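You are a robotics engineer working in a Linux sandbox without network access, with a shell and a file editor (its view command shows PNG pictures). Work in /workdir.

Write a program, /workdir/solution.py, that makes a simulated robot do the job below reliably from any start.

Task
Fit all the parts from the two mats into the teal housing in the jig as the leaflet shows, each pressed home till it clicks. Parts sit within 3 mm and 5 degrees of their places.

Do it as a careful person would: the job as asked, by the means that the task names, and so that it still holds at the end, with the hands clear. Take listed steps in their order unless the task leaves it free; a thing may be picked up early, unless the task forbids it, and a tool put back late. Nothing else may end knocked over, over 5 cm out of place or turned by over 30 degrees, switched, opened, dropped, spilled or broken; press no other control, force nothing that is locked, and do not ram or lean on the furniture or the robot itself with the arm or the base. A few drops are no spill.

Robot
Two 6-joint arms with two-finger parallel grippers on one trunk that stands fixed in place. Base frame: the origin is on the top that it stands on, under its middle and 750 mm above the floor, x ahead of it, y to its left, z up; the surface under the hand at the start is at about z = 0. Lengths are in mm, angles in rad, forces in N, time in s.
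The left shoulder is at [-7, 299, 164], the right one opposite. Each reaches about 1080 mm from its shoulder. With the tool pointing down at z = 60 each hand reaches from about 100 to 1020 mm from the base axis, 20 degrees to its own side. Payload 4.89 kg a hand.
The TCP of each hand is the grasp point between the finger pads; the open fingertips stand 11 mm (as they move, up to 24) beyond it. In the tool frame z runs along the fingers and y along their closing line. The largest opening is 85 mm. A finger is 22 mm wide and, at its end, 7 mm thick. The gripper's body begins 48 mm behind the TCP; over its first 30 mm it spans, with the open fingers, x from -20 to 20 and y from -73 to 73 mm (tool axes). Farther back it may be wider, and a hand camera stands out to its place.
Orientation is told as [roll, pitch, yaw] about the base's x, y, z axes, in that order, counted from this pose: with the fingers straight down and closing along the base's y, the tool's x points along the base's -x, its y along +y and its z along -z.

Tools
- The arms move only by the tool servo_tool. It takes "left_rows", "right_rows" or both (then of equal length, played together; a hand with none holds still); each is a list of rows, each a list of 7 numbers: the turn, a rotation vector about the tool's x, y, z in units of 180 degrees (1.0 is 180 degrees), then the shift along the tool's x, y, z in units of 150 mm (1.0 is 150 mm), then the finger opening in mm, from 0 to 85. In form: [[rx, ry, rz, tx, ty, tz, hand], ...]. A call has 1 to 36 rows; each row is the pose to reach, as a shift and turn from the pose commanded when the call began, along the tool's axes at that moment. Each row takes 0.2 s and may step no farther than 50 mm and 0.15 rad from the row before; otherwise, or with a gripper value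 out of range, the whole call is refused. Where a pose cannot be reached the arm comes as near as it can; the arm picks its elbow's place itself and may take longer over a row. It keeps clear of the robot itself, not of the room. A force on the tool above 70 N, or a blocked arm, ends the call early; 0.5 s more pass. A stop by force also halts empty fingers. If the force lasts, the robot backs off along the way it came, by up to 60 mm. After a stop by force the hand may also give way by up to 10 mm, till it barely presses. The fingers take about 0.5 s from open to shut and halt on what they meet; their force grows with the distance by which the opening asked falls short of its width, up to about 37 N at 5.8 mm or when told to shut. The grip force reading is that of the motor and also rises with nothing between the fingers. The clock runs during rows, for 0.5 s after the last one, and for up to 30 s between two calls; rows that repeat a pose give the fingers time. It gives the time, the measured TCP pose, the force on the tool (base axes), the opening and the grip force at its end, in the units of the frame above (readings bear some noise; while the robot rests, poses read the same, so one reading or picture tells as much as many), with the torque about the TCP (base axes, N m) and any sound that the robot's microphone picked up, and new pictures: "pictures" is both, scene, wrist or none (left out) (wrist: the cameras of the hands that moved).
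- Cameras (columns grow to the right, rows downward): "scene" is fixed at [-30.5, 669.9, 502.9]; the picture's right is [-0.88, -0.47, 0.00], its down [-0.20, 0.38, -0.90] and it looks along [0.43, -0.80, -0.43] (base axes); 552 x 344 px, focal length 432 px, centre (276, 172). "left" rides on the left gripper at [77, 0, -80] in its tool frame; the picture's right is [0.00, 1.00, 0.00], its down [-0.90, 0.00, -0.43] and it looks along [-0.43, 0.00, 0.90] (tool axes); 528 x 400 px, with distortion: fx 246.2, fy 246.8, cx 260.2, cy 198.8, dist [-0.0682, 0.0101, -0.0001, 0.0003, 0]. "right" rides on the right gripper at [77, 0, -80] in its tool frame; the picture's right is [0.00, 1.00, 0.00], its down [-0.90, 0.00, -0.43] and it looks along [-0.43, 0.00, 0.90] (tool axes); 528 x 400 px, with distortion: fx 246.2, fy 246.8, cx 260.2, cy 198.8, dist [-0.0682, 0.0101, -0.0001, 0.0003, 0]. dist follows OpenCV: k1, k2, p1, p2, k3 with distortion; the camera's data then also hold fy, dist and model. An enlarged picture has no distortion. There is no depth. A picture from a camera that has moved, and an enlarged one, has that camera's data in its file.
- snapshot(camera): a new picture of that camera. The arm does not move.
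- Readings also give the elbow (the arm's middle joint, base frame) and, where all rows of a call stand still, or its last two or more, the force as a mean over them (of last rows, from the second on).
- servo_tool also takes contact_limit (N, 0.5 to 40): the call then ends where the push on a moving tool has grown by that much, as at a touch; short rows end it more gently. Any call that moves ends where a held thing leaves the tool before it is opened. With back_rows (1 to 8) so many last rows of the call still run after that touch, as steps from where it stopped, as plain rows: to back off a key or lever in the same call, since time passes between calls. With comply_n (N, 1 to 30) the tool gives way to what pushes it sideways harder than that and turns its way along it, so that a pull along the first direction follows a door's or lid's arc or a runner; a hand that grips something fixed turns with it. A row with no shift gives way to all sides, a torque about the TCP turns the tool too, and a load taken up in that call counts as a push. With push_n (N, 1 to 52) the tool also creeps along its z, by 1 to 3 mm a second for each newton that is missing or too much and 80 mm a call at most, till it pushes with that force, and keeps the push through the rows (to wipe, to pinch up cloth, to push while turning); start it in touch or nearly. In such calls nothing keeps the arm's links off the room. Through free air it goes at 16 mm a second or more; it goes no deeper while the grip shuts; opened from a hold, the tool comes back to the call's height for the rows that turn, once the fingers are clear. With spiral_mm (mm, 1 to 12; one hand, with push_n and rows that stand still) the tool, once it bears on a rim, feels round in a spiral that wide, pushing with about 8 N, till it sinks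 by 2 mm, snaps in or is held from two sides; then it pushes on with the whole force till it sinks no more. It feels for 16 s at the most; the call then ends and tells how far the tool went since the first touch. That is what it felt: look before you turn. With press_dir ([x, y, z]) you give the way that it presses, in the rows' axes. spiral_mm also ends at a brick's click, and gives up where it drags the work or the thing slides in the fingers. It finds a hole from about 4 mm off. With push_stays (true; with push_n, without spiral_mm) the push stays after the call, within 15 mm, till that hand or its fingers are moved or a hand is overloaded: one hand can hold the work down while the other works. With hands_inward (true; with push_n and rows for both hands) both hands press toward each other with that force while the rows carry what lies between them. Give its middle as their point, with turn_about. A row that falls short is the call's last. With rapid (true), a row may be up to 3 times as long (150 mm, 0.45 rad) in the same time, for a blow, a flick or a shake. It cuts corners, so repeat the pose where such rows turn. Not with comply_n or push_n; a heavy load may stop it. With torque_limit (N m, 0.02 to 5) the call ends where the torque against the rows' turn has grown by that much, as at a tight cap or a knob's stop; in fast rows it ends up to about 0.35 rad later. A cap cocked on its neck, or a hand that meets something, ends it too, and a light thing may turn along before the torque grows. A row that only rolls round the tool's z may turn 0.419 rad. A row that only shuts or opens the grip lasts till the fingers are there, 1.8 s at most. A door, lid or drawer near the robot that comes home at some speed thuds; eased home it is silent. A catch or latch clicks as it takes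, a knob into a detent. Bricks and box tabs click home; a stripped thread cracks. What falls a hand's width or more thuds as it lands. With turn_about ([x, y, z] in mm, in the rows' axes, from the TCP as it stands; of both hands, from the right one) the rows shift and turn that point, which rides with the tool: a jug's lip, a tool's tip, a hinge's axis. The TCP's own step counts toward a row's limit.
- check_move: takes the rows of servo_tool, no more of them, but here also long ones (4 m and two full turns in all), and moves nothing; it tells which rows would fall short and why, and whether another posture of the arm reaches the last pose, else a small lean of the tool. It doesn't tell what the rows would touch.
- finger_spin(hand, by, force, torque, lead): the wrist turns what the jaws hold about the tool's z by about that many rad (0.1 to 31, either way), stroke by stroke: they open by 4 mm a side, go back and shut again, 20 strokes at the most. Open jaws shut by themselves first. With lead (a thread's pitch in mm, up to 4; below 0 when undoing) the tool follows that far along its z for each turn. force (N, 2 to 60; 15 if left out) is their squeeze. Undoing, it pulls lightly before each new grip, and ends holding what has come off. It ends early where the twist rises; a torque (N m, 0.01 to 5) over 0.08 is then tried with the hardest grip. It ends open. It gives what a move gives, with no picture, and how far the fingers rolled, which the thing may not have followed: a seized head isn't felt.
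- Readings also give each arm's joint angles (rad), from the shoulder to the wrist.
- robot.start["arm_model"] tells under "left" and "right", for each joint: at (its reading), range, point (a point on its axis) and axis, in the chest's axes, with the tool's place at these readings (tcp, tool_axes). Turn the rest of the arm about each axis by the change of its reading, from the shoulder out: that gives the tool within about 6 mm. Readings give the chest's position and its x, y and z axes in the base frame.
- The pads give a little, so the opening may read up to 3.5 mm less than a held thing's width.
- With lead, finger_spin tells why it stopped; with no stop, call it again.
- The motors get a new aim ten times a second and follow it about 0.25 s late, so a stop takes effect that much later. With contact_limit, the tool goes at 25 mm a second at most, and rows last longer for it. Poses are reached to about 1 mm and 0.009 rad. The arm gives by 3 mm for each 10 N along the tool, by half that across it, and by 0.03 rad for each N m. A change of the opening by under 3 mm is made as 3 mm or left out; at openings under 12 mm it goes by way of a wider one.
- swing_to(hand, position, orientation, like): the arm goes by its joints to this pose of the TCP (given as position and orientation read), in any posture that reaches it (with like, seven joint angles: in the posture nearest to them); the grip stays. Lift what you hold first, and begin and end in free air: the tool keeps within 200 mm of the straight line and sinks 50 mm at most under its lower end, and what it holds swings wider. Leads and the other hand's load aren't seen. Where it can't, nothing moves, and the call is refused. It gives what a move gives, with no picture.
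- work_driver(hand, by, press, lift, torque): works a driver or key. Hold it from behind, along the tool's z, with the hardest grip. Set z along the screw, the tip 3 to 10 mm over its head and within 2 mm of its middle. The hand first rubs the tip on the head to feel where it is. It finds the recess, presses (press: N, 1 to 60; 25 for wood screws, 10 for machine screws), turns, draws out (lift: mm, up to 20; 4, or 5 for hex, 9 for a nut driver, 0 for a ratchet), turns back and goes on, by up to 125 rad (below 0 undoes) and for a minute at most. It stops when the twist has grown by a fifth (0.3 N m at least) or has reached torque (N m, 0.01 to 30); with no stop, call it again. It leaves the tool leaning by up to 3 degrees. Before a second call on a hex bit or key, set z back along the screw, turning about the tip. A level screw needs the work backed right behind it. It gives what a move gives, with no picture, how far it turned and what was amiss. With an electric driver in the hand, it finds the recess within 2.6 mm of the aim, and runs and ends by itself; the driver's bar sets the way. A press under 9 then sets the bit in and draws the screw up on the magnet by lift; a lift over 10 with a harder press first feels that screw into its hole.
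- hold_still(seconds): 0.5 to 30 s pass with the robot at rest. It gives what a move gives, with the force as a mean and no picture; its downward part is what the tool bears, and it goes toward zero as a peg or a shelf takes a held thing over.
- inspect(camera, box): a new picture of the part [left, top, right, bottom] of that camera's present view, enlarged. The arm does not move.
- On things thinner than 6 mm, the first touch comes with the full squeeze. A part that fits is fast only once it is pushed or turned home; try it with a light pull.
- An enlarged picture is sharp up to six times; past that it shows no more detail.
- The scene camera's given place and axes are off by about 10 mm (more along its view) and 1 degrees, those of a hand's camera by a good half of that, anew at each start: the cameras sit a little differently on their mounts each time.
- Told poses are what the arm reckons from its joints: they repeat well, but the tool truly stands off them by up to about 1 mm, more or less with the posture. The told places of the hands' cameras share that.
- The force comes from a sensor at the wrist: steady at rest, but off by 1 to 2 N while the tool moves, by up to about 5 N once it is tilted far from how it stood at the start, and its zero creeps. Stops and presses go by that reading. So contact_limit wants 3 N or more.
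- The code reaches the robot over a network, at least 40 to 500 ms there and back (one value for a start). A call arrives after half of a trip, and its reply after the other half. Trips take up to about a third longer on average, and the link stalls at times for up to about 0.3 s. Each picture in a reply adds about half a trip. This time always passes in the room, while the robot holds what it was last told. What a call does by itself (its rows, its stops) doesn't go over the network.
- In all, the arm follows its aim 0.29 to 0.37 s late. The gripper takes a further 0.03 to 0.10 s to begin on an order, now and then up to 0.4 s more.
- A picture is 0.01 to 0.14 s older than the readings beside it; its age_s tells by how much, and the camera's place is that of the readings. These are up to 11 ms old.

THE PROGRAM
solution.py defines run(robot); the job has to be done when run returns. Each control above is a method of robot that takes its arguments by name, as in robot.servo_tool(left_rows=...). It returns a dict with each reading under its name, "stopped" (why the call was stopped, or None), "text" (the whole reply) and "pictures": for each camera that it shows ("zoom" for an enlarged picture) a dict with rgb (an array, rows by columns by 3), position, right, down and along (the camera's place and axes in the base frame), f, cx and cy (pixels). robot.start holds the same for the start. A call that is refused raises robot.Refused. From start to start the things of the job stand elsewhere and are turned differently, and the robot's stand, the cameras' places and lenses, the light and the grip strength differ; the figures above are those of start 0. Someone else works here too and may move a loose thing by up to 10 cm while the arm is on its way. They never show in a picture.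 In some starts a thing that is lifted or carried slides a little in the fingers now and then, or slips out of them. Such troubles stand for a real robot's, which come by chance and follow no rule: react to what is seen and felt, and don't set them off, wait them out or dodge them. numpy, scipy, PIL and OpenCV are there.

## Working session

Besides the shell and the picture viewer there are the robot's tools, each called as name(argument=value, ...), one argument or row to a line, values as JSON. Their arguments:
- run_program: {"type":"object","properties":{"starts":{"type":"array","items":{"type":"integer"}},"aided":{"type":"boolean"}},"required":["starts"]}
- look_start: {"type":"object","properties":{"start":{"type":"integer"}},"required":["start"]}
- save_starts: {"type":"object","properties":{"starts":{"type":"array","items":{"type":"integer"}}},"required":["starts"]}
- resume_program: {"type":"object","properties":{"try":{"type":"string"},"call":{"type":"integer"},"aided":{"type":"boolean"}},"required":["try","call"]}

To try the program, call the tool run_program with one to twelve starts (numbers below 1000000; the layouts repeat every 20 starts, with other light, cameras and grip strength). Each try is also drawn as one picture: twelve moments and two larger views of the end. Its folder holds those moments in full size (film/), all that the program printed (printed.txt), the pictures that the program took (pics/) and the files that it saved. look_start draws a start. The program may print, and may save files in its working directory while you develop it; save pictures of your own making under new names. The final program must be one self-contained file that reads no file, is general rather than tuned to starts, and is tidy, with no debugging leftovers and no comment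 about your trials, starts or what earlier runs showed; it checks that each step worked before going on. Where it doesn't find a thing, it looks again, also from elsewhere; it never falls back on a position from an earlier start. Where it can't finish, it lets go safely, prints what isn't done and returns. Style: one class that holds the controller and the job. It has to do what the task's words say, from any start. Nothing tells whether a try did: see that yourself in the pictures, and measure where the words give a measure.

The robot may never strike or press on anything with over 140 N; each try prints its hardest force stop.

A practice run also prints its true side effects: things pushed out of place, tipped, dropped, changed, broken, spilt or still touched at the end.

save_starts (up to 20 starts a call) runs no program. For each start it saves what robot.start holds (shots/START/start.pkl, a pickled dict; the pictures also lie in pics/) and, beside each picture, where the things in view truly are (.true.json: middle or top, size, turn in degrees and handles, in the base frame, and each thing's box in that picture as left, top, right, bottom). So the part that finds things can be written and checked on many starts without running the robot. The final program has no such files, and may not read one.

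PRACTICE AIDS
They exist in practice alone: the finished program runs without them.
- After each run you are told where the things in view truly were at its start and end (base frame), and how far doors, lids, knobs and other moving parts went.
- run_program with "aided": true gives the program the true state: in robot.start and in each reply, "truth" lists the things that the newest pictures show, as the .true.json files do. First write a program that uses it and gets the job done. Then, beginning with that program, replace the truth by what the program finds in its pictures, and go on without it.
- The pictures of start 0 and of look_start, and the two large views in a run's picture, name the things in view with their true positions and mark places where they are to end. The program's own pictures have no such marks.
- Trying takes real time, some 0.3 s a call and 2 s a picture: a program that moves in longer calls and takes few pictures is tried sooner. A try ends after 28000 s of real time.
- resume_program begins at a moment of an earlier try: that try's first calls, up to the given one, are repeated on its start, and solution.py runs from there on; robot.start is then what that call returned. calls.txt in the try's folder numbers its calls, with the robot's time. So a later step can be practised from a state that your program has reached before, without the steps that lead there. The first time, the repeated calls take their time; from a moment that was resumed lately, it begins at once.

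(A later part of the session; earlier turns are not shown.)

```bash
cd /workdir; cat src/40_job.py
```

```text
    # ------------------------------------------------------- finding the bench

    def overview(self, hand, y):
        """A wide picture of the table in front of the robot, around this y."""
        self.use(hand)
        point = np.array([280, y, 0])
        if not self.viewpoint(hand, point, 430, 0, 0.15, opening=85):
            return None
        return self.photo(hand, point + self.corners((800, 1000)))

    def find_jig(self):
        """The rough pose of the housing."""
        edges = np.vstack([self.rim(JIG_PLATE, (1, 1, 1)), self.mark_edges('black', JIG_MARKS)])
        middle = np.mean([self.aims[hand][1, 3] for hand in HANDS])
        for y in middle + np.array([0, 300, -300, 600, -600]):
            hand = 'left' if y > -100 else 'right'
            view = self.overview(hand, y)
            if view is None:
                continue
            plane = self.pose((300, y, HOUSING_FLOOR))
            score, jig = self.search(edges, view, plane, 230, np.pi / 2, finest=0.5)[0]
            self.dbg('jig', score, jig[:3, 3], self.heading(jig))  #DBG
            if score > 0.45 and self.viewpoint(hand, jig[:3, 3], 260, 0, 0.3):
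                view = self.photo(hand, self.carry(jig, self.corners(HOUSING, 35)))
                planes = [self.raised(jig, rise) @ self.pose(turn=(0, 0, turn))
                          for rise in (-12, -4, 4, 12) for turn in (0, np.pi)]
                pose, share = self.locate(self.housing_edges(), view, planes, 35, 0.08,
                                          (9, 9, 9, 0.02, 0.02, 0.05))
                self.dbg('housing', share, pose[:3, 3], self.heading(pose))  #DBG
                if share > 0.6:
                    return self.at_height(self.level(pose), HOUSING_FLOOR)
        return None

    def calibrate(self, hand, rough):
        """Find where this hand's camera truly sits and where the hand feels the housing."""
        self.use(hand)
        edges, matches, yaws = self.housing_edges(), [], set()
        for quarter, pitch, ahead, height in ((0, 0.44, 35, 100), (0, 0, 0, 65), (1, 0, 0, 52),
                                              (1, 0, 70, 52), (0, 0, 55, 75), (-1, 0, 70, 52),
                                              (-1, 0, 0, 52)):
            yaw = self.wrist(hand, rough @ DOWN)[1]
            yaw = (quarter - round(yaw / np.pi * 2)) * np.pi / 2
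            goal = rough @ self.pose(turn=(0, 0, yaw)) @ self.upright((ahead, 0, height), 0, pitch)
            if not self.approach(hand, goal, goal[:3, 3] - (0, 0, height), opening=85):
                continue
            view = self.photo(hand, self.carry(rough, self.corners(HOUSING, 14)))
            planes = [self.raised(rough, rise) for rise in range(-21, 22, 3)]
            pose, share = self.locate(edges, view, planes, 35, 0.05, (9, 9, 9, 0.03, 0.03, 0.03))
            self.dbg('  cal', hand, quarter, share, pose[:3, 3])  #DBG
            if share > 0.6:
                matches.append(self.match(edges, view, pose, 2))
                yaws.add(quarter)
        if len(matches) < 3 or len(yaws) < 2:
            return

        def adjust(floor, doubt):
            def residuals(state):
                slips = state[13:].reshape(-1, 3)
                misfits = [self.misfit(match, rough @ self.pose(state[7:10] + slip, state[10:13]),
                                       state[:7]) for match, slip in zip(matches, slips)]
                priors = [*(30 * slips.ravel()), 3000 * state[6], (state[9] - floor) / doubt]
                return np.concatenate(misfits + [priors])

            state = np.zeros(13 + 3 * len(matches))
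            for tolerances in ((1e3, 1e3, 30), (10, 3, 3)):
                state = self.solve(residuals, state, tolerances)
            self.offsets[hand] = state[:7]
            self.housings[hand] = rough @ self.pose(state[7:10], state[10:13])
            self.dbg('  offsets', state[:3], state[3:7] * 1000, self.housings[hand][:3, 3], state[10:13] * 1000, np.median(np.abs(residuals(state))), np.abs(state[13:]).max())  #DBG

        adjust(0, 1.0)
        floor = self.feel_floor(hand)
        if floor is not None:
            adjust(floor - rough[2, 3], 0.003)

    def feel_floor(self, hand):
        """Touch the housing's floor in its largest pocket; gives its height."""
        def fingertips():
            return self.carry(self.tool(hand), self.finger_points(0))[:, 2].min()

        pocket = max(self.parts, key=lambda part: part.size[:2].prod())
        point = self.carry(self.housings[hand], pocket.place)
        goal = self.upright(point + (0, 0, self.tip(0) + 12), self.heading(self.aims[hand] @ DOWN))
        if not self.approach(hand, goal, point + (0, 0, 12), opening=0):
            return None
        self.lift(hand, point[2] + 4 - fingertips(), stride=5)
        self.lift(hand, -8, stride=0.4, contact_limit=4)
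        self.dbg('  touch', self.tool(hand), fingertips(), self.force(hand))  #DBG
        floor = fingertips() if self.reading['stopped'] else None
        self.lift(hand, 30)
        return floor

    def scan(self, point, height=420):
        """Detailed pictures of the table around a point, to look for parts in; one or none."""
        point, tile = np.array([*point[:2], SUPPORTS[0]]), height * np.array([0.41, 0.48])
        for hand in self.hands_for(point):
            self.use(hand)
            if self.viewpoint(hand, point, height, 0, 0.1, opening=85):
                view = self.stitch([self.photo(hand, point + shift + self.corners(tile, 5))
                                    for shift in self.corners(tile)])
                view.point, view.extent = point, 0.45 * height
                self.dbg_scan(view)  #DBG
                return [view]
        return []

    def scan_mats(self):
        """Find the blue mats beside the housing, and scan them and the bench between them."""
        y = self.jig[1, 3]
        for side in (1, -1):
            plane = self.pose((280, y + 230 * side, SUPPORTS[1]))
            view = self.overview(self.hands_for(plane[:3, 3])[0], plane[1, 3])
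            if view is not None:
                image, covered = self.flatten(view, plane, 120, 0.5)
                blue = covered & (image[..., 2] > 1.6 * image[..., 0] + 10)
                _, _, stats, middles = cv2.connectedComponentsWithStats(blue.astype(np.uint8))
                if len(stats) > 1:
                    middle = middles[1 + stats[1:, cv2.CC_STAT_AREA].argmax()]
                    plane = plane @ self.pose((*(2 * (middle - 120)), 0))
            self.dbg('mat', plane[:3, 3])  #DBG
            self.scans += self.scan(plane[:3, 3])
        for part in self.parts:
            part.leads = self.leads(part, self.scans)
            if part.leads:
                part.stand = part.leads[0].pose
        self.scans += self.scan(self.jig[:3, 3], 520)

    def strain(self, hand, point):
        """How far a point is outside the hand's easy reach."""
        radius = np.linalg.norm(point[:2] - self.base(hand))
        return abs(radius - np.clip(radius, *REACH))

    def hands_for(self, *points):
        """The calibrated hands, the one that reaches these points most easily first."""
        return sorted(self.housings, key=lambda hand: (
            sum(self.strain(hand, point) for point in points),
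            np.linalg.norm(points[0][:2] - self.base(hand))))

    def free_spots(self):
        """Places on the bench that are bare, near the jig and in reach of both hands."""
        spots = []
        for view in self.scans:
            image, covered = self.flatten(view, self.pose(view.point - (0, 0, 8)), 110, 0.5)
            busy = cv2.morphologyEx(image, cv2.MORPH_GRADIENT, np.ones((3, 3))).max(2)
            busy = cv2.dilate(np.where(covered, busy, 255), np.ones((51, 51)))
            for row, column in product(range(20, 201, 10), repeat=2):
                spot = view.point + (2 * column - 220, 2 * row - 220, 0)
                cost = max(busy[row, column], 20) + 0.15 * np.linalg.norm(spot - self.jig[:3, 3])
                spots.append((cost + sum(self.strain(hand, spot) for hand in self.housings), spot))
        return [spot for _, spot in sorted(spots, key=lambda item: item[0])[:10]]

    # ----------------------------------------------------------- finding parts

    def look_at(self, hand, part, guesses, extent, sweep, needed, leaning=False):
        """Locate a part from close above, or on a slant if glare leaves a doubt; else None."""
        guess, tilt = guesses[0], 0.12 if leaning else 0.02
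        height = max(TRAVEL + 80 - guess[2, 3], 1.6 * np.linalg.norm(part.size[:2]) + 19)
        for slant, turn in ((0.08, 0), (0.4, 0), (0.4, 2)):
            yaw = self.heading(self.aims[hand] @ DOWN) + turn
            if not self.viewpoint(hand, guess[:3, 3], height, yaw, slant=slant):
                part.failures.append(hand)
                break
            view = self.photo(hand, self.carry(guess, self.corners(part.size, 0.8 * extent)))
            pose, share = self.locate(part.edges, view, guesses, extent, sweep,
                                      (3, 3, 0.7, tilt, tilt, 0.1), 6 if leaning else 1)
            self.dbg_look('  look', part, view, pose, share)  #DBG
            if share > needed:
                return Record(hand=hand, part=part, pose=pose, view=view)
            if share < needed - 0.2:
                break
        return None

    def leads(self, part, scans, leans=()):
        """Where the top of a part seems to be in some scans, but for where others are fitted."""
        taken = [self.carry(self.jig, other.place) for other in self.parts
                 if other.name in self.fitted
                 and np.hypot(*np.subtract(other.place, part.place)[:2]) > 8]
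        peaks = self.distinct([
            (score, pose) for view in scans for lean in ((0, 0, 0), *leans) for score, pose in
            self.search(part.edges, view, self.pose(view.point + (0, 0, part.size[2]), lean),
                        view.extent, np.pi, 5, 420 / view.extent)
            if all(np.hypot(*(pose[:2, 3] - place[:2])) > 4 for place in taken)], 5)
        self.dbg('  peaks', part.name, *['%.2f(%d,%d,%d)' % (s, *p[:2, 3], np.degrees(self.lean(p))) for s, p in peaks])  #DBG
        return [Record(part=part, pose=pose, score=score) for score, pose in peaks
                if score > max(0.4, 0.75 * peaks[0][0])]

    def bare_leads(self, part, scans):
        """Where a part seems to lie overturned: patches of its colour that weren't there before."""
        leads = []
        for face, view in product(part.faces, scans):
            start = self.pose((*view.point[:2], SUPPORTS[1] + face.size[2]))
            for score, pose in self.search(face.edges, view, start, view.extent, np.pi / 2, 15,
                                           420 / view.extent):
                if score > 0.5 and self.coloured(face, view, pose):
                    before = max(self.search(face.edges, old, pose, 5, 0)[0][0]
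                                 for old in self.scans + self.proofs)
                    if before < 0.75 * score:
                        leads.append(Record(part=face, pose=pose, score=score - 0.1 - before / 5))
        leads = sorted(leads, key=lambda lead: -lead.score)[:4]
        self.dbg('  bare', *['%.2f(%d,%d)%s' % (l.score, *l.pose[:2, 3], l.part.size) for l in leads])  #DBG
        return leads

    def follow(self, leads, leans=(), trusted=False):
        """Check leads from close up, the best first, until one of them is the part."""
        for lead in sorted(leads, key=lambda lead: -lead.score):
            part = lead.part
            hands = self.hands_for(lead.pose[:3, 3], self.carry(self.jig, part.place))
            hand = min(hands, key=part.failures.count)
            self.use(hand)
            turns = [self.pose(turn=(0, 0, turn)) @ self.pose(turn=lean) for turn in (0, np.pi)
                     for lean in ((0, 0, 0), *leans)] if leans and part.up == 'top' else [np.eye(4)]
            guesses = [self.at_height(self.level(lead.pose), bottom + part.size[2]) @ turn
                       for turn in turns for bottom in (*SUPPORTS, 7, 16, 20)]
            found = self.look_at(hand, part, guesses, 12, 0.25, 0.78, bool(leans))
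            if found and (trusted or self.coloured(part, found.view, found.pose)):
                found.pose = self.rested(part, found.pose)
                return found
        return None

    def find(self, part):
        """Look for a part where it should be, then close around there, then all over the bench."""
        found, fresh = self.follow(part.leads, trusted=True), part.last_seen is None
        if fresh and part.leads:
            part.last_seen = part.leads[0].pose[:3, 3]
        middle = self.jig[:3, 3]
        places = [part.last_seen, *(view.point for view in self.scans)]
        places += [middle + (x, y, 0) for y in (130, -130, 330, -330) for x in (-150, 60)]
        for place, height, leans in [(part.last_seen, 190, LEANS), *product(places, [420], [()])]:
            if not found and place is not None:
                scans = self.scan(place, height)
                found = self.follow(self.leads(part, scans, leans) + self.bare_leads(part, scans),
                                    leans)
        if found:
            bottom = found.pose[2, 3] - part.size[2]
            if fresh and found.part is part and not self.lean(found.pose) and 7 < bottom < 15:
                part.stand = self.raised(found.pose, SUPPORTS[0] - bottom)
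            part.leads, part.last_seen = [], found.pose[:3, 3]
        return found

    def rested(self, part, pose):
        """The pose made level, unless the part clearly leans."""
        limit = max(0.05, (2.4 if part.up == 'top' else 6) / np.linalg.norm(part.size[:2]))
        return pose if self.lean(pose) > limit else self.level(pose)

    @staticmethod
    def on_stand(part, pose):
        return (part.stand is not None and np.abs(pose - part.stand)[:3, :3].max() < 0.05
                and np.hypot(*(pose - part.stand)[:2, 3]) < 1.5)

    # ---------------------------------------------------------- handling parts

    def choose_grip(self, found):
        """The best grip with which the hand gets to the part, or None.

        The hand must get to its home as well, unless it is overturned or no hand manages both.
        """
        hand, part = found.hand, found.part
        direct = part.up == 'top' and not set(self.housings) <= set(part.failures)
        frames = (found.pose, self.housings[hand] @ part.home)[:1 + direct]

        def effort(grip):
            twist = max(abs(self.wrist(hand, frame @ grip.grasp)[1]) for frame in frames)
            misses = sum(np.exp(-np.linalg.norm((grip.grasp - miss.grasp)[:2] / (2, 2, 2, 15)))
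                         for miss in part.misses)
            onward = np.cos(self.heading(found.pose @ grip.grasp @ DOWN) - self.tipping_yaw)
            return (grip.cost + 0.1 * twist + 10 * (twist > 2.9) + 5 * misses
                    - 5 * onward * (part.up == 'side'))
< truncated lines 267-274 >
...n grip
        part.failures.append(hand)
        return None

    def look_again(self, found):
        """Take a second, slanting look at a part, which tells its height; gives its pose."""
        hand, part, pose = found.hand, found.part, found.pose
        first = self.eye(found.view)[0][:3, 3] - pose[:3, 3]
        starts = [self.pose(first / first[2] * rise) @ pose for rise in np.arange(-10, 11, 2)]
        view = self.photo(hand, np.vstack([self.carry(start, self.corners(part.size, 3))
                                           for start in starts]))
        tilt = 0.01 if self.on_stand(part, pose) else 0.04
        seen, share = self.locate(part.edges, view, starts, 2.5, 0.03,
                                  (1, 1, 0.3, tilt, tilt, 0.02), 4)
        self.dbg_look('  again', part, view, seen, share)  #DBG
        if share < 0.6:
            return None
        second = self.eye(view)[0][:3, 3] - seen[:3, 3]
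        rays = np.c_[first / first[2], second / second[2]]
        parallax, apart = rays[:, 0] - rays[:, 1], seen[:3, 3] - pose[:3, 3]
        doubt = (parallax @ parallax / 0.3 ** 2 + 1 / 3 ** 2) ** -0.5
        rise = parallax @ (apart - apart[2] * rays[:, 1]) * (doubt / 0.3) ** 2 - apart[2]
        seen = self.rested(part, seen)
        floor = self.housings[hand][2, 3] - HOUSING_FLOOR
        gap = min(np.add(SUPPORTS, floor + part.size[2] - seen[2, 3] - rise), key=abs)
        self.dbg('  support', seen[2, 3] + rise - part.size[2], gap, doubt, np.degrees(self.lean(seen)))  #DBG
        if abs(gap) < 3.5 * doubt and not self.lean(seen):
            rise += gap * doubt ** 2 / (doubt ** 2 + 0.16)
        return self.pose(rays[:, 1] * rise) @ seen

    def pick(self, found):
        """Take a part up; tells whether it is in the hand."""
        hand, part, grip = found.hand, found.part, self.choose_grip(found)
        if not grip:
            return False
        width, height = grip.width, TRAVEL + 60 * self.lean(found.pose)
        above = self.at_height(found.pose @ grip.grasp, height)
        pose = self.look_again(found) if self.travel(hand, [above], opening=width + 8) else None
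        if pose is not None:
            astray = not self.on_stand(part, pose)
            goal = self.raised(pose @ grip.grasp, -astray * min(3, 0.5 + len(part.misses)))
            if astray and abs(pose[2, 3] - part.size[2] - SUPPORTS[0]) < 2:
                # Fingers that reach down the sides of a stand would lift the whole mat.
                fingers = self.carry(goal, self.finger_points(width + 1))
                goal = self.raised(goal, max(0, -self.headroom(part, fingers)))
            self.dbg('  grasp', grip.grasp @ DOWN, width)  #DBG
            self.move(hand, self.at_height(goal, height - 8))
            grounded = not self.move(hand, goal, stride=2, contact_limit=4)
            if not grounded:
                self.settle(hand, goal, 0.4)
            grip.grasp = np.linalg.inv(pose) @ self.tool(hand)
            self.dbg('  bite', self.bite(part, grip.grasp, width), grounded, self.force(hand))  #DBG
            if self.bite(part, grip.grasp, width) > -0.5:
                # A thin part that the pads only just reach is squeezed out by a firm grip.
                squeeze = 3 if astray and part.size[2] < 2 else 4.5
                push = {'push_n': 2} if grounded else {}
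                self.move(hand, opening=width + 2, pause=4 * grounded, **push)
                self.move(hand, opening=width - squeeze, pause=2, **push)
                self.dbg('  grip', self.reading[hand + '_opening'], self.reading[hand + '_gripper_force'], self.reading[hand + '_contact_force'], 'c%d' % self.robot.calls)  #DBG
                self.held = grip
                if self.reading[hand + '_opening'] > width + 0.9:
                    self.move(hand, opening=width + 8, pause=2)
            self.move(hand, self.at_height(self.aims[hand], height), stride=5)
        if not self.holding():
            part.misses.append(grip)
            self.let_go()
        return self.held is not None

    def holding(self):
        held = self.held
        return (held is not None and abs(self.reading[held.hand + '_opening'] - held.width) < 3.6
                and self.reading[held.hand + '_gripper_force'] > 1.5)

    def let_go(self):
        """Open the hand; whatever it still holds is first lowered till it is about to touch."""
        held = self.held
        if self.holding():
            top = self.corners(held.size)
            box = self.carry(np.linalg.inv(held.grasp), [*top, *(top - held.size * (0, 0, 1))])
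            room = min(self.carry(self.aims[held.hand], points)[:, 2].min() - gap for points, gap in
                       ((box, 2), (self.finger_points(held.width), 0), (HAND_OUTLINE, 23)))
            self.lift(held.hand, -room, stride=2, contact_limit=4)
        if held is not None:
            self.move(held.hand, opening=held.width + 5, pause=2)
        self.held = None

    def set_aside(self, part, face):
        """Put the held part down at a free spot, tipping it over if it isn't top up."""
        hand, pitch = self.held.hand, self.held.pitch if face.up == 'top' else TIPPED
        height = TRAVEL + part.size.max() / 2
        self.move(hand, self.at_height(self.aims[hand], height), stride=25)
        base = complex(*self.base(hand))
        spots = sorted((complex(*spot[:2]) for spot in self.free_spots()),
                       key=lambda spot: abs(abs(spot - base) - np.mean(REACH)))
        goals = [self.upright((spot.real, spot.imag, height), np.angle(spot - base) + turn, pitch)
                 for spot in spots for turn in (0, 0.7, -0.7, 1.4, -1.4)]
        if self.holding():
            self.travel(hand, goals, stride=25)
        self.let_go()
        self.dbg('  aside', self.tool(hand)[:3, 3], np.degrees(self.heading(self.aims[hand] @ DOWN)), np.degrees(self.lean(self.aims[hand])), 'c%d' % self.robot.calls)  #DBG
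        self.tipping_yaw = self.heading(self.aims[hand] @ DOWN)
        part.last_seen = self.carry(self.tool(hand), (0, 0, 15))
        part.failures.clear()
        part.misses.clear()
        self.move(hand, self.raised(self.aims[hand] @ self.pose((0, 0, -40)), 10), stride=8)

    def look_in_hand(self, part, held):
        """Measure how the part sits between the fingers; tells whether it was seen."""
        hand = held.hand
        expected = self.tool(hand) @ np.linalg.inv(held.grasp)
        view = self.photo(hand, self.carry(expected, self.corners(part.size, 5)))
        expected = view.tool @ np.linalg.inv(held.grasp)
        spread = (0.4, 0.4, 0.3, 0.02, 0.02, 0.02)
        pose, _ = self.locate(part.edges, view, [expected], 6, 0.1, spread)
        pose, share = self.refine(part.edges, view, pose, spread, expected)
        self.dbg_look('  inhand', part, view, pose, share, expected)  #DBG
        if share > 0.5:
            held.grasp = np.linalg.inv(pose) @ view.tool
        return share > 0.5

    def set_down(self, part):
        """Carry the held part over its place and let it go just above; tells whether it did."""
        held, hand = self.held, self.held.hand
        home = self.housings[hand] @ part.home
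        relief = self.padded(self.relief, 1.0)

        def goal(rise):
            height = self.drop_height(part, held.grasp, held.width, relief)
            return self.raised(home, height + rise) @ held.grasp

        arrived = self.travel(hand, [goal(9)] * 2, stride=25) and self.holding()
        if arrived:
            self.look_in_hand(part, held)
            self.move(hand, goal(9))
            self.move(hand, goal(0), stride=2, contact_limit=5)
            self.dbg('  lower', self.drop_height(part, held.grasp, held.width, relief), self.reading['stopped'])  #DBG
            if self.holding():
                self.settle(hand, goal(0), 0.25)
            self.dbg('  release', np.linalg.inv(home) @ self.tool(hand) @ np.linalg.inv(held.grasp), self.reading[hand + '_contact_force'])  #DBG
            self.move(hand, opening=held.width + 5, pause=2)
            self.held = None
        self.let_go()
        part.last_seen = self.tool(hand)[:3, 3]
        return arrived

    def look_in_housing(self, hand, part):
        """Locate a part at or near its place, with its error and its corners' worst miss."""
        home = self.housings[hand] @ part.home
        rest = self.raised(home, REST_HEIGHT)
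        found = self.look_at(hand, part, [rest], 9, 0.3, 0.6)
        if found:
            found.error = np.linalg.inv(home) @ found.pose
            corners = self.corners(part.size)
            found.miss = np.hypot(*(self.carry(found.error, corners) - corners).T[:2]).max()
            self.dbg('  lies', found.error, 'miss', found.miss)  #DBG
        return found

    def hover(self, hand, pose, options):
        """Bring the fingertips over a part by the easiest poke; gives the tool's goal on it."""
        twist = self.wrist(hand, self.aims[hand])[1]
        options = sorted(options, key=lambda option: option[0] + 0.1 * abs(
            self.wrist(hand, pose @ option[1])[1] - twist))
        for spare, (_, poke, opening) in product(SPARES, options):
            goal = pose @ poke
            route = self.plan(hand, goal, spare=spare)
            if route:
                self.dbg('  poke', poke[:3, 3], self.lean(poke), opening)  #DBG
                route[-1] = self.raised(goal, 12)
                return goal if self.move(hand, *route, pause=1, opening=opening) else None
        return None

    def slide(self, part, found, wiggle):
        """Slide a part that lies askew into its place under the lightly pressing fingertips."""
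        hand, pose = found.hand, self.level(found.pose)
        home = self.housings[hand] @ part.home
        error, ahead = self.level(found.error), 0
        if part.size[0] > 5 * part.size[1] and abs(self.heading(error)) > 0.03:
            ahead = np.copysign(0.3 * part.size[0], self.heading(error) * error[1, 3])
        goal = self.hover(hand, pose, self.pokes(part, part.home @ error, (0, 12, 24, 36), ahead))
        if goal is None:
            return
        self.move(hand, self.raised(goal, 2 + 12 * self.lean(found.pose)), stride=3, contact_limit=4)
        self.move(hand, pause=4, push_n=3)
        start = np.linalg.inv(pose) @ self.aims[hand]
        home = self.at_height(self.level(home), pose[2, 3])
        ring = [(np.cos(angle), np.sin(angle), 0) for angle in np.arange(7) * np.pi / 3]
        sway = 2 / np.linalg.norm(part.size[:2])
        shifts = [self.pose(wiggle * np.array(step), (0, 0, wiggle * sway * (-1) ** index))
                  for index, step in enumerate(ring if wiggle else [])]
        self.move(hand, *(home @ shift @ start for shift in (np.eye(4), *shifts, np.eye(4))),
                  stride=1.5, swing=0.02, pause=1, push_n=3)
        self.dbg('  slid', np.linalg.inv(home @ start) @ self.tool(hand), np.array(self.reading[hand + '_contact_force']), self.reading.get('heard', ''))  #DBG
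        self.lift(hand, 15, stride=4)

    def press(self, hand, part):
        """Press on a part with the shut fingers until it clicks or the force gets too high."""
        goal = self.hover(hand, self.housings[hand] @ part.home, self.pokes(part, part.home))
        if goal is None:
            return
        above = self.raised(goal, REST_HEIGHT + 2.5)
        self.move(hand, above, stride=3)
        self.settle(hand, above, 0.5)
        idle = self.force(hand)
        trace = []  #DBG
        for _ in range(14):
            self.lift(hand, -1.5, stride=0.75)
            trace.append('%.1f:%.0f%s' % (self.tool(hand)[2, 3] - goal[2, 3], self.force(hand) - idle, self.reading.get('heard', '')))  #DBG
            if self.clicked or self.force(hand) - idle > 27:
                break
        self.dbg('  press', *trace, 'c%d' % self.robot.calls)  #DBG
        self.lift(hand, 25, stride=5)

    def seat(self, hand, part):
        """Set right a part that lies at its place and press it; tells whether it is home."""
        tolerance, wiggle = 1.4, 0
        part.failures.append('seat')
        for _ in range(9):
            found = self.look_in_housing(hand, part)
            if not found or self.clicked and found.miss < 3:
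                break
            self.clicked = False
            if found.miss > tolerance or wiggle:
                self.slide(part, found, wiggle)
                tolerance += 0.3
                if not wiggle:
                    continue
            if not self.clicked:
                self.press(hand, part)
            wiggle = 1.0
        if found and self.clicked:
            self.proofs.append(found.view)
        return self.clicked

    def bring(self, part, found):
        """Get a part to its place, or a step nearer to that; tells whether it is there."""
        if found.part is part and 'seat' not in part.failures[-1:]:
            error = np.linalg.inv(self.housings[found.hand] @ part.home) @ found.pose
            if np.linalg.norm(error[:2, 3]) < 8 and np.linalg.norm(self.turn_of(error)) < 0.3:
                return True
        if self.pick(found):
            if self.held.direct:
                return self.set_down(part)
            self.set_aside(part, found.part)
        return False

    def fit(self, part):
        """Bring a part home, starting over from wherever it lies after a mishap."""
        self.clicked = False
        for _ in range(14):
            found = self.find(part)
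            if not found:
                break
            if self.bring(part, found) and self.seat(found.hand, part):
                return True
        return False

    def prepare(self):
        """Find the housing and the mats; tells whether a hand can work there."""
        self.jig = self.find_jig()
        if self.jig is not None:
            for hand in sorted(HANDS, key=lambda hand: hand in self.parked):
                self.calibrate(hand, self.jig)
        if self.housings:
            self.scan_mats()
            self.dbg_state()  #DBG
        return bool(self.housings)

    def run(self):
        try:
            for part in self.parts if self.prepare() else []:
                self.dbg('==', part.name, self.reading['clock'], 'c%d' % self.robot.calls)  #DBG
                if not self.fit(part):
                    self.dbg('RESULT', part.name, False)  #DBG
                    self.stamp_part(self.relief, part)  #DBG
                    continue  #DBG
                    break
                self.dbg('RESULT', part.name, True)  #DBG
                self.fitted.append(part.name)
                self.stamp_part(self.relief, part)
        except self.robot.Refused as refusal:
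            print('The robot refused a move:', refusal)
        self.let_go()
        for hand in HANDS:
            self.park(hand)
        missing = [part.name for part in self.parts if part.name not in self.fitted]
        print('Not fitted: ' + ', '.join(missing) if missing else 'All parts clicked home.')
```

```bash
cd /workdir; cat src/30_motion.py; cat src/90_tail.py; cat dev/build.sh
```

```text
    # ------------------------------------------------------------------ motion

    def tool(self, hand):
        turn = Rotation.from_euler('xyz', self.reading[hand + '_orientation']).as_rotvec()
        return self.pose(self.reading[hand + '_position'], turn) @ DOWN

    def upright(self, position, yaw, pitch=0.0):
        return self.pose(position, (0, 0, yaw)) @ self.pose(turn=(0, pitch, 0)) @ DOWN

    def at_height(self, pose, height):
        return self.raised(pose, height - pose[2, 3])

    def base(self, hand):
        return np.array(self.robot.start['arm_model'][hand]['point'][0][:2])

    def wrist(self, hand, pose):
        """The bearing of the arm for a tool pose, and the hand's twist against that bearing."""
        x, y = pose[:2, 3] - self.base(hand)
        offset = np.arcsin(min(1.0, WRIST_OFFSET / np.hypot(x, y)))
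        bearing = np.arctan2(y, x) + (offset if hand == 'left' else -offset)
        return bearing, (self.heading(pose @ DOWN) - bearing + np.pi) % (2 * np.pi) - np.pi

    def path(self, hand, goals, stride, swing):
        """Poses through the goals, arcing round the arm's base and turning as the wrist can."""
        poses, base = [self.aims[hand]], complex(*self.base(hand))
        for goal in goals:
            start = poses[-1]
            yaw = sum(self.wrist(hand, goal)) - sum(self.wrist(hand, start))
            tilt = self.turn_of(goal @ np.linalg.inv(start @ self.pose(turn=(0, 0, -yaw))))
            first, last = (complex(*pose[:2, 3]) - base for pose in (start, goal))
            arc, rise = np.log(last) - np.log(first), goal[2, 3] - start[2, 3]
            length = np.hypot(abs(arc) * max(abs(first), abs(last)), rise)
            count = int(np.ceil(max(length / stride, (abs(yaw) + np.linalg.norm(tilt)) / swing, 1)))
            for share in np.arange(1, count + 1) / count:
                pose = self.pose(turn=tilt * share) @ start @ self.pose(turn=(0, 0, -yaw * share))
                spot = base + first * np.exp(arc * share)
                pose[:3, 3] = spot.real, spot.imag, start[2, 3] + rise * share
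                poses.append(pose)
        return poses[1:]

    def rows(self, hand, poses, opening):
        steps = [np.linalg.inv(self.aims[hand]) @ pose for pose in poses]
        return {hand + '_rows': [[*(self.turn_of(step) / np.pi).tolist(),
                                  *(step[:3, 3] / 150).tolist(), float(opening)] for step in steps]}

    def hard_way(self, hand, pose):
        """The level direction in which the arm soon runs out of reach; zero in mid-reach."""
        outward = np.append(pose[:2, 3] - self.base(hand), 0)
        radius = np.linalg.norm(outward)
        return outward / radius * np.sign(radius - np.clip(radius, REACH[0] + 80, REACH[1] - 80))

    def move(self, hand, *goals, opening=None, stride=45, swing=0.14, pause=0, **limits):
        """Servo through the goals; tells whether the hand got there without being stopped."""
        if opening is not None:
            self.openings[hand] = float(np.clip(opening, 0, 85))
        poses = self.path(hand, goals or [self.aims[hand]], stride, swing)
        poses += poses[-1:] * pause
        for first in range(0, len(poses), 36):
            piece = poses[first:first + 36]
            self.reading = self.robot.servo_tool(**self.rows(hand, piece, self.openings[hand]),
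                                                 **limits)
            self.dbg_move(hand, piece)  #DBG
            self.clicked |= 'snap' in self.reading.get('heard', '')
            miss = np.linalg.inv(piece[-1]) @ self.tool(hand)
            shift, turn = miss[:3, 3], self.turn_of(miss)
            off = max(np.linalg.norm(shift) / 1.3, np.linalg.norm(turn) / 0.012)
            share = 1 if off > 1 or self.reading['stopped'] else 0.2
            self.aims[hand] = piece[-1] @ self.pose(share * shift, share * turn)
            off > 10 and not self.reading['stopped'] and self.dbg('    ! off c%d' % self.robot.calls, miss, self.tool(hand)[:3, 3])  #DBG
            if self.reading['stopped'] or off > 4:
                return False
        return True

    def lift(self, hand, height, **options):
        return self.move(hand, self.raised(self.aims[hand], height), **options)

    def route(self, hand, goals, detour):
        """Waypoints that lead through the goals at travelling height, swerving off the bases."""
        waypoints = []
        for leg in zip([self.aims[hand], *goals], goals):
            start, end = (self.at_height(pose, max(TRAVEL, pose[2, 3])) for pose in leg)
            swerve = [self.pose((detour, 0, detour / 2)) @ pose for pose in (start, end) if detour]
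            waypoints += [pose for pose in (start, *swerve, end)
                          if all(np.abs(pose - other).max() > 2 for other in leg)] + [leg[1]]
        return waypoints

    def plan(self, hand, *goals, spare):
        """A route that the arm can follow with room to spare and clear of the leaflet, or None."""
        harder = [self.pose(spare * (self.hard_way(hand, goal) - (0, 0, 1.2))) @ goal
                  for goal in goals]
        for detour in (0, 120):
            route = self.route(hand, goals, detour)
            outline = np.vstack([self.carry(pose, [*HAND_OUTLINE, (0, 50, 20), (0, -50, 20)])
                                 for pose in route])
            if self.jig is not None and max(outline @ (1, 0, -0.4)) > self.jig[0, 3] + LEAFLET_GAP:
                continue
            poses = self.path(hand, self.route(hand, harder, detour), 400, 1.2)
            with suppress(self.robot.Refused):
                reply = self.robot.check_move(**self.rows(hand, poses, self.openings[hand]))
                if 'fall short' not in reply['text']:
                    return route
        return None

    def travel(self, hand, goals, **options):
        """Go to the first of these goals that can be reached; tells whether the hand got there."""
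        routes = (self.plan(hand, goal, spare=spare) for spare in SPARES for goal in goals)
        for route in filter(None, routes):
            if self.move(hand, *route, pause=1, **options):
                return True
            if self.reading['stopped']:
                break
        return False

    def approach(self, hand, goal, pivot, **options):
        """Travel to a goal, leaning the tool about a pivot if the arm can't get there otherwise."""
        axis = np.cross(self.hard_way(hand, goal), (0, 0, 1))
        goals = [self.pose(pivot + (0, 0, 70 * lean), lean * axis) @ self.pose(-pivot) @ goal
                 for lean in (0, 0.15, 0.3, 0.45)]
        return self.travel(hand, goals, **options)

    def tucked(self, hand, swing):
        """A high pose close to the arm's own axis, swung outward from straight ahead."""
        side = 1 if hand == 'left' else -1
        turn = self.pose((*self.base(hand), 0), (0, 0, side * swing))
        return turn @ self.upright((140, -side * WRIST_OFFSET, 680), 0)

    def park(self, hand):
        """Swing an arm round to the back, which also takes its shoulder out of the way."""
        if hand not in self.parked:
            self.lift(hand, max(0, 180 - self.aims[hand][2, 3]))
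            self.move(hand, self.tucked(hand, 0), self.tucked(hand, 2.85), swing=0.135)
            self.parked.add(hand)

    def use(self, hand):
        """Make this the working hand and put the other one out of its way."""
        self.park(HANDS[hand == 'left'])
        if hand in self.parked:
            self.move(hand, self.tucked(hand, 0), swing=0.135)
            self.parked.remove(hand)

    def settle(self, hand, goal, tolerance):
        """Come down on a goal again and again until the fingertips stand right on it.

        The joints stop anywhere within their resolution, so each new approach is a new chance.
        """
        tips = (0, 0, self.tip(self.openings[hand]))
        x, y = goal[:2, 3] - self.base(hand)
        across = np.array([-y, x, 0]) / np.hypot(x, y)
        for attempt in range(16):
            error = self.carry(self.tool(hand), tips) - self.carry(goal, tips)
            slack = 1 + attempt / 12
            if np.linalg.norm(error[:2]) < tolerance * slack and abs(error[2]) < 0.35 * slack:
                break
            aim = self.pose(-0.3 * error) @ self.aims[hand]
            hops = [self.raised(aim, 3 + attempt % 3)]
            if abs(error @ across) > 0.7 * tolerance:
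                above = self.raised(aim, 9)
                hops = [above, self.pose((2 + attempt % 3) * across) @ above, above, above]
            if not self.move(hand, *hops, aim, stride=5):
                return False
        self.dbg('   settle', attempt, error)  #DBG
        return True

    def force(self, hand):
        return self.reading[hand + '_contact_force'][2]

    def viewpoint(self, hand, point, height, yaw, pitch=0.0, slant=0.08, **options):
        """Move the camera to about straight above a point; tells whether that could be done."""
        goals = []
        for turned in yaw + np.pi / 4 * np.array([0, 1, -1, 2, -2, 3, -3, 4]):
            camera = self.upright((0, 0, 0), turned, pitch) @ self.mounts[hand]
            sight = height * np.array([slant * np.cos(turned), slant * np.sin(turned), -1])
            goals.append(self.upright(point - sight - camera[:3, 3], turned, pitch))
        return self.travel(hand, goals, **options)

    # --------------------------------------------------------------- clearance

    @staticmethod
    def tip(opening):
        return float(np.interp(opening, *TIP_REACH))

    def finger_points(self, *openings):
        """Points on the lower end of both fingers, in the tool's frame."""
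        pad = [(x, y, 0) for x in np.linspace(-11, 11, 15) for y in np.linspace(0, 7, 6)]
        flanks = [(x, y, -z) for x in (-11, 11) for y in (0, 3.5, 7) for z in range(2, 25, 2)]
        back = [(x, y, -6.5) for x in np.linspace(-8, 8, 9) for y in (9, 11, 13)]
        return np.vstack([(np.array(pad + flanks + back) + (0, opening / 2, self.tip(opening)))
                          * (1, side, 1) for opening in openings for side in (1, -1)])

    @staticmethod
    def stamp(relief, shape, top):
        x, y, length, width, corner = shape
        ticks = np.arange(len(relief)) / RELIEF_SCALE - RELIEF_SPAN
        dx = np.maximum(np.abs(ticks - x) - length / 2 + corner, 0)
        dy = np.maximum(np.abs(ticks - y) - width / 2 + corner, 0)
        relief[np.hypot(dx[:, None], dy) <= corner] = top

    def stamp_part(self, relief, part):
        x, y, top = part.home[:3, 3]
        self.stamp(relief, (x, y, *part.size[:2], 0), top)
        for dx, dy, length, width, _, _, height in part.marks:
            if height > 1:
                self.stamp(relief, (x + dx, y + dy, length, width, 0), top + height)

    @staticmethod
    def padded(relief, margin):
        cells = 2 * int(margin * RELIEF_SCALE) + 1
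        return cv2.dilate(relief, cv2.getStructuringElement(cv2.MORPH_ELLIPSE, (cells, cells)))

    @staticmethod
    def clearance(relief, points):
        """How far the lowest of these points, in the housing's frame, is above the relief."""
        cells = np.rint((points[:, :2] + RELIEF_SPAN) * RELIEF_SCALE).astype(int)
        return (points[:, 2] - relief[tuple(cells.clip(0, len(relief) - 1).T)]).min()

    def drop_height(self, part, grasp, width, relief):
        """How far above its home a held part must stay for the fingers to open freely."""
        fingers = self.finger_points(width - 1, width + 6)
        free = self.clearance(relief, self.carry(part.home @ grasp, fingers))
        return max(0.7 - free, REST_HEIGHT + 0.7)

    def headroom(self, part, points):
        """How far the lowest of these points is above the stands and the other parts on them."""
        gaps = [np.inf]
        for other in self.parts:
            if other.stand is not None:
                bare = other.name in (part.name, *self.fitted)
                size = np.maximum(0.7 * other.size, other.size - 15) if bare else other.size
                local = self.carry(np.linalg.inv(other.stand), points)
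                over = np.all(2 * np.abs(local[:, :2]) < size[:2] + 2, axis=1)
                gaps.append(local[over, 2].min(initial=np.inf) + bare * other.size[2])
        return min(gaps)

    def bite(self, part, grasp, width):
        """How far down the part's sides the pads reach."""
        edge = self.carry(grasp, [(x / 4, 0, self.tip(width)) for x in range(-44, 45)])
        for x, _, length, breadth, _, _, height in part.marks:
            if breadth == part.size[1]:
                edge[2 * np.abs(edge[:, 0] - x) < length - 2, 2] -= height
        beside = np.all(2 * np.abs(edge[:, :2]) < part.size[:2] - 2, axis=1)
        enough = beside.sum() / 4 > min(4, part.size[1] - 2.5)
        return -edge[beside, 2].min() if enough else -5

    def crowding(self, part, hand, pose, grip, relief):
        """The cost of a grip on a part that lies astray, among whatever is in the fingers' way."""
        tool = pose @ grip.grasp
        if self.lean(tool) > 0.9 or self.carry(tool, HAND_OUTLINE)[:, 2].min() < 22:
            return np.inf
        fingers = self.carry(tool, self.finger_points(grip.width + 1, grip.width + 8))
        underside = self.carry(pose, self.corners(part.size) - (0, 0, part.size[2]))
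        free = min(0, fingers[:, 2].min() - min(SUPPORTS[1], *underside[:, 2]),
                   self.headroom(part, fingers),
                   self.clearance(relief, self.carry(np.linalg.inv(self.housings[hand]), fingers)))
        bite = self.bite(part, grip.grasp, grip.width) + free / pose[2, 2]
        return 20 * max(0, (2.5 if grip.pitch else 3.3) - bite) + 4 * self.lean(tool)

    def grips(self, part, hand, pose):
        """Ways to hold a part that lies thus, and to let it go at home or to tip it over.

        Each has a cost and a grasp, which is the tool's pose in the part's frame.
        """
        relief, grips = self.padded(self.relief, 1.0), []
        astray = not self.on_stand(part, pose)
        depth = max(GRIP_DEPTH, 0.7 * part.size[2] * (part.up != 'top'))
        for quarter, pitch in product(range(4), PITCHES):
            width, length = part.size[1 - quarter % 2], part.size[quarter % 2]
            endwise = part.up == 'side' and quarter % 2 == 0 and length < 78
            if width > 78 or endwise or part.up != 'top' and pitch > 0:
                continue
            span = max(5, int(length / 4)) if astray else 0 if pitch else 3
            for offset in 2 * np.arange(-span, span + 1):
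                grasp = (self.upright((0, 0, -depth), quarter * np.pi / 2, pitch)
                         @ self.pose((6 * np.sign(pitch) - offset, 0, -self.tip(width))))
                grip = Record(hand=hand, grasp=grasp, width=width, pitch=pitch, size=part.size,
                              cost=0.15 * abs(offset) + 0.02 * width + 0.03 * max(0, length - 22))
                if part.up == 'top':
                    grip.cost += self.drop_height(part, grasp, width, relief) + 20 * abs(pitch)
                else:
                    grip.cost += 40 * (pitch - min(PITCHES))
                if astray:
                    grip.cost += self.crowding(part, hand, pose, grip, relief) + 0.25 * abs(offset)
                grips.append(grip)
        return [grip for grip in grips if grip.cost < 250]

    def pokes(self, part, lying, openings=(0,), ahead=0):
        """Ways to put the fingertips on a part and on nothing else, where it lies and at home.

        Each is a cost, the tool's pose in the part's frame and the opening.
        """
        others, own = self.padded(self.relief, 1.0) + 0.4, np.zeros_like(self.relief)
        self.stamp_part(own, part)
        others[own > 0] = 0
        own = self.padded(own, 1.0)
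        shifts = sorted((shift for shift in product(range(-4, 5), repeat=2)
                         if ahead or np.all(np.abs(shift) <= part.size[:2] / 5)),
                        key=np.linalg.norm)
        options = []
        for opening, quarter, pitch in product(openings, range(4), PITCHES):
            if opening and (pitch or opening > part.size[1 - quarter % 2] - 10):
                continue
            fingers = self.finger_points(opening)
            turned = self.upright((ahead, 0, 0), quarter * np.pi / 2, pitch)
            turned = turned @ self.pose((11 * np.sign(pitch), 0, -self.tip(opening)))
            for shift in shifts:
                poke = self.pose((*shift, 0)) @ turned
                if all(self.clearance(relief, self.carry(pose @ poke, fingers)) > -0.05 for
                       relief, pose in ((others, part.home), (own, part.home), (others, lying))):
                    cost = 10 * abs(pitch) + 0.6 * np.linalg.norm(shift) - 0.1 * opening
                    options.append((cost, poke, opening))
                    break
        return options


def run(robot):
    robot = Counted(robot)  #DBG
    Assembler(robot).run()
#!/bin/bash
cd /workdir
if [ "$1" = final ]; then
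  cat $(ls src/[0-9]*.py | grep -v debug) | grep -v '#DBG' > solution.py
elif [ -n "$1" ]; then
  cat src/[0-8]*.py "$1" > solution.py
else
  cat src/[0-9]*.py > solution.py
fi
python3 -m py_compile solution.py && wc -l solution.py
```

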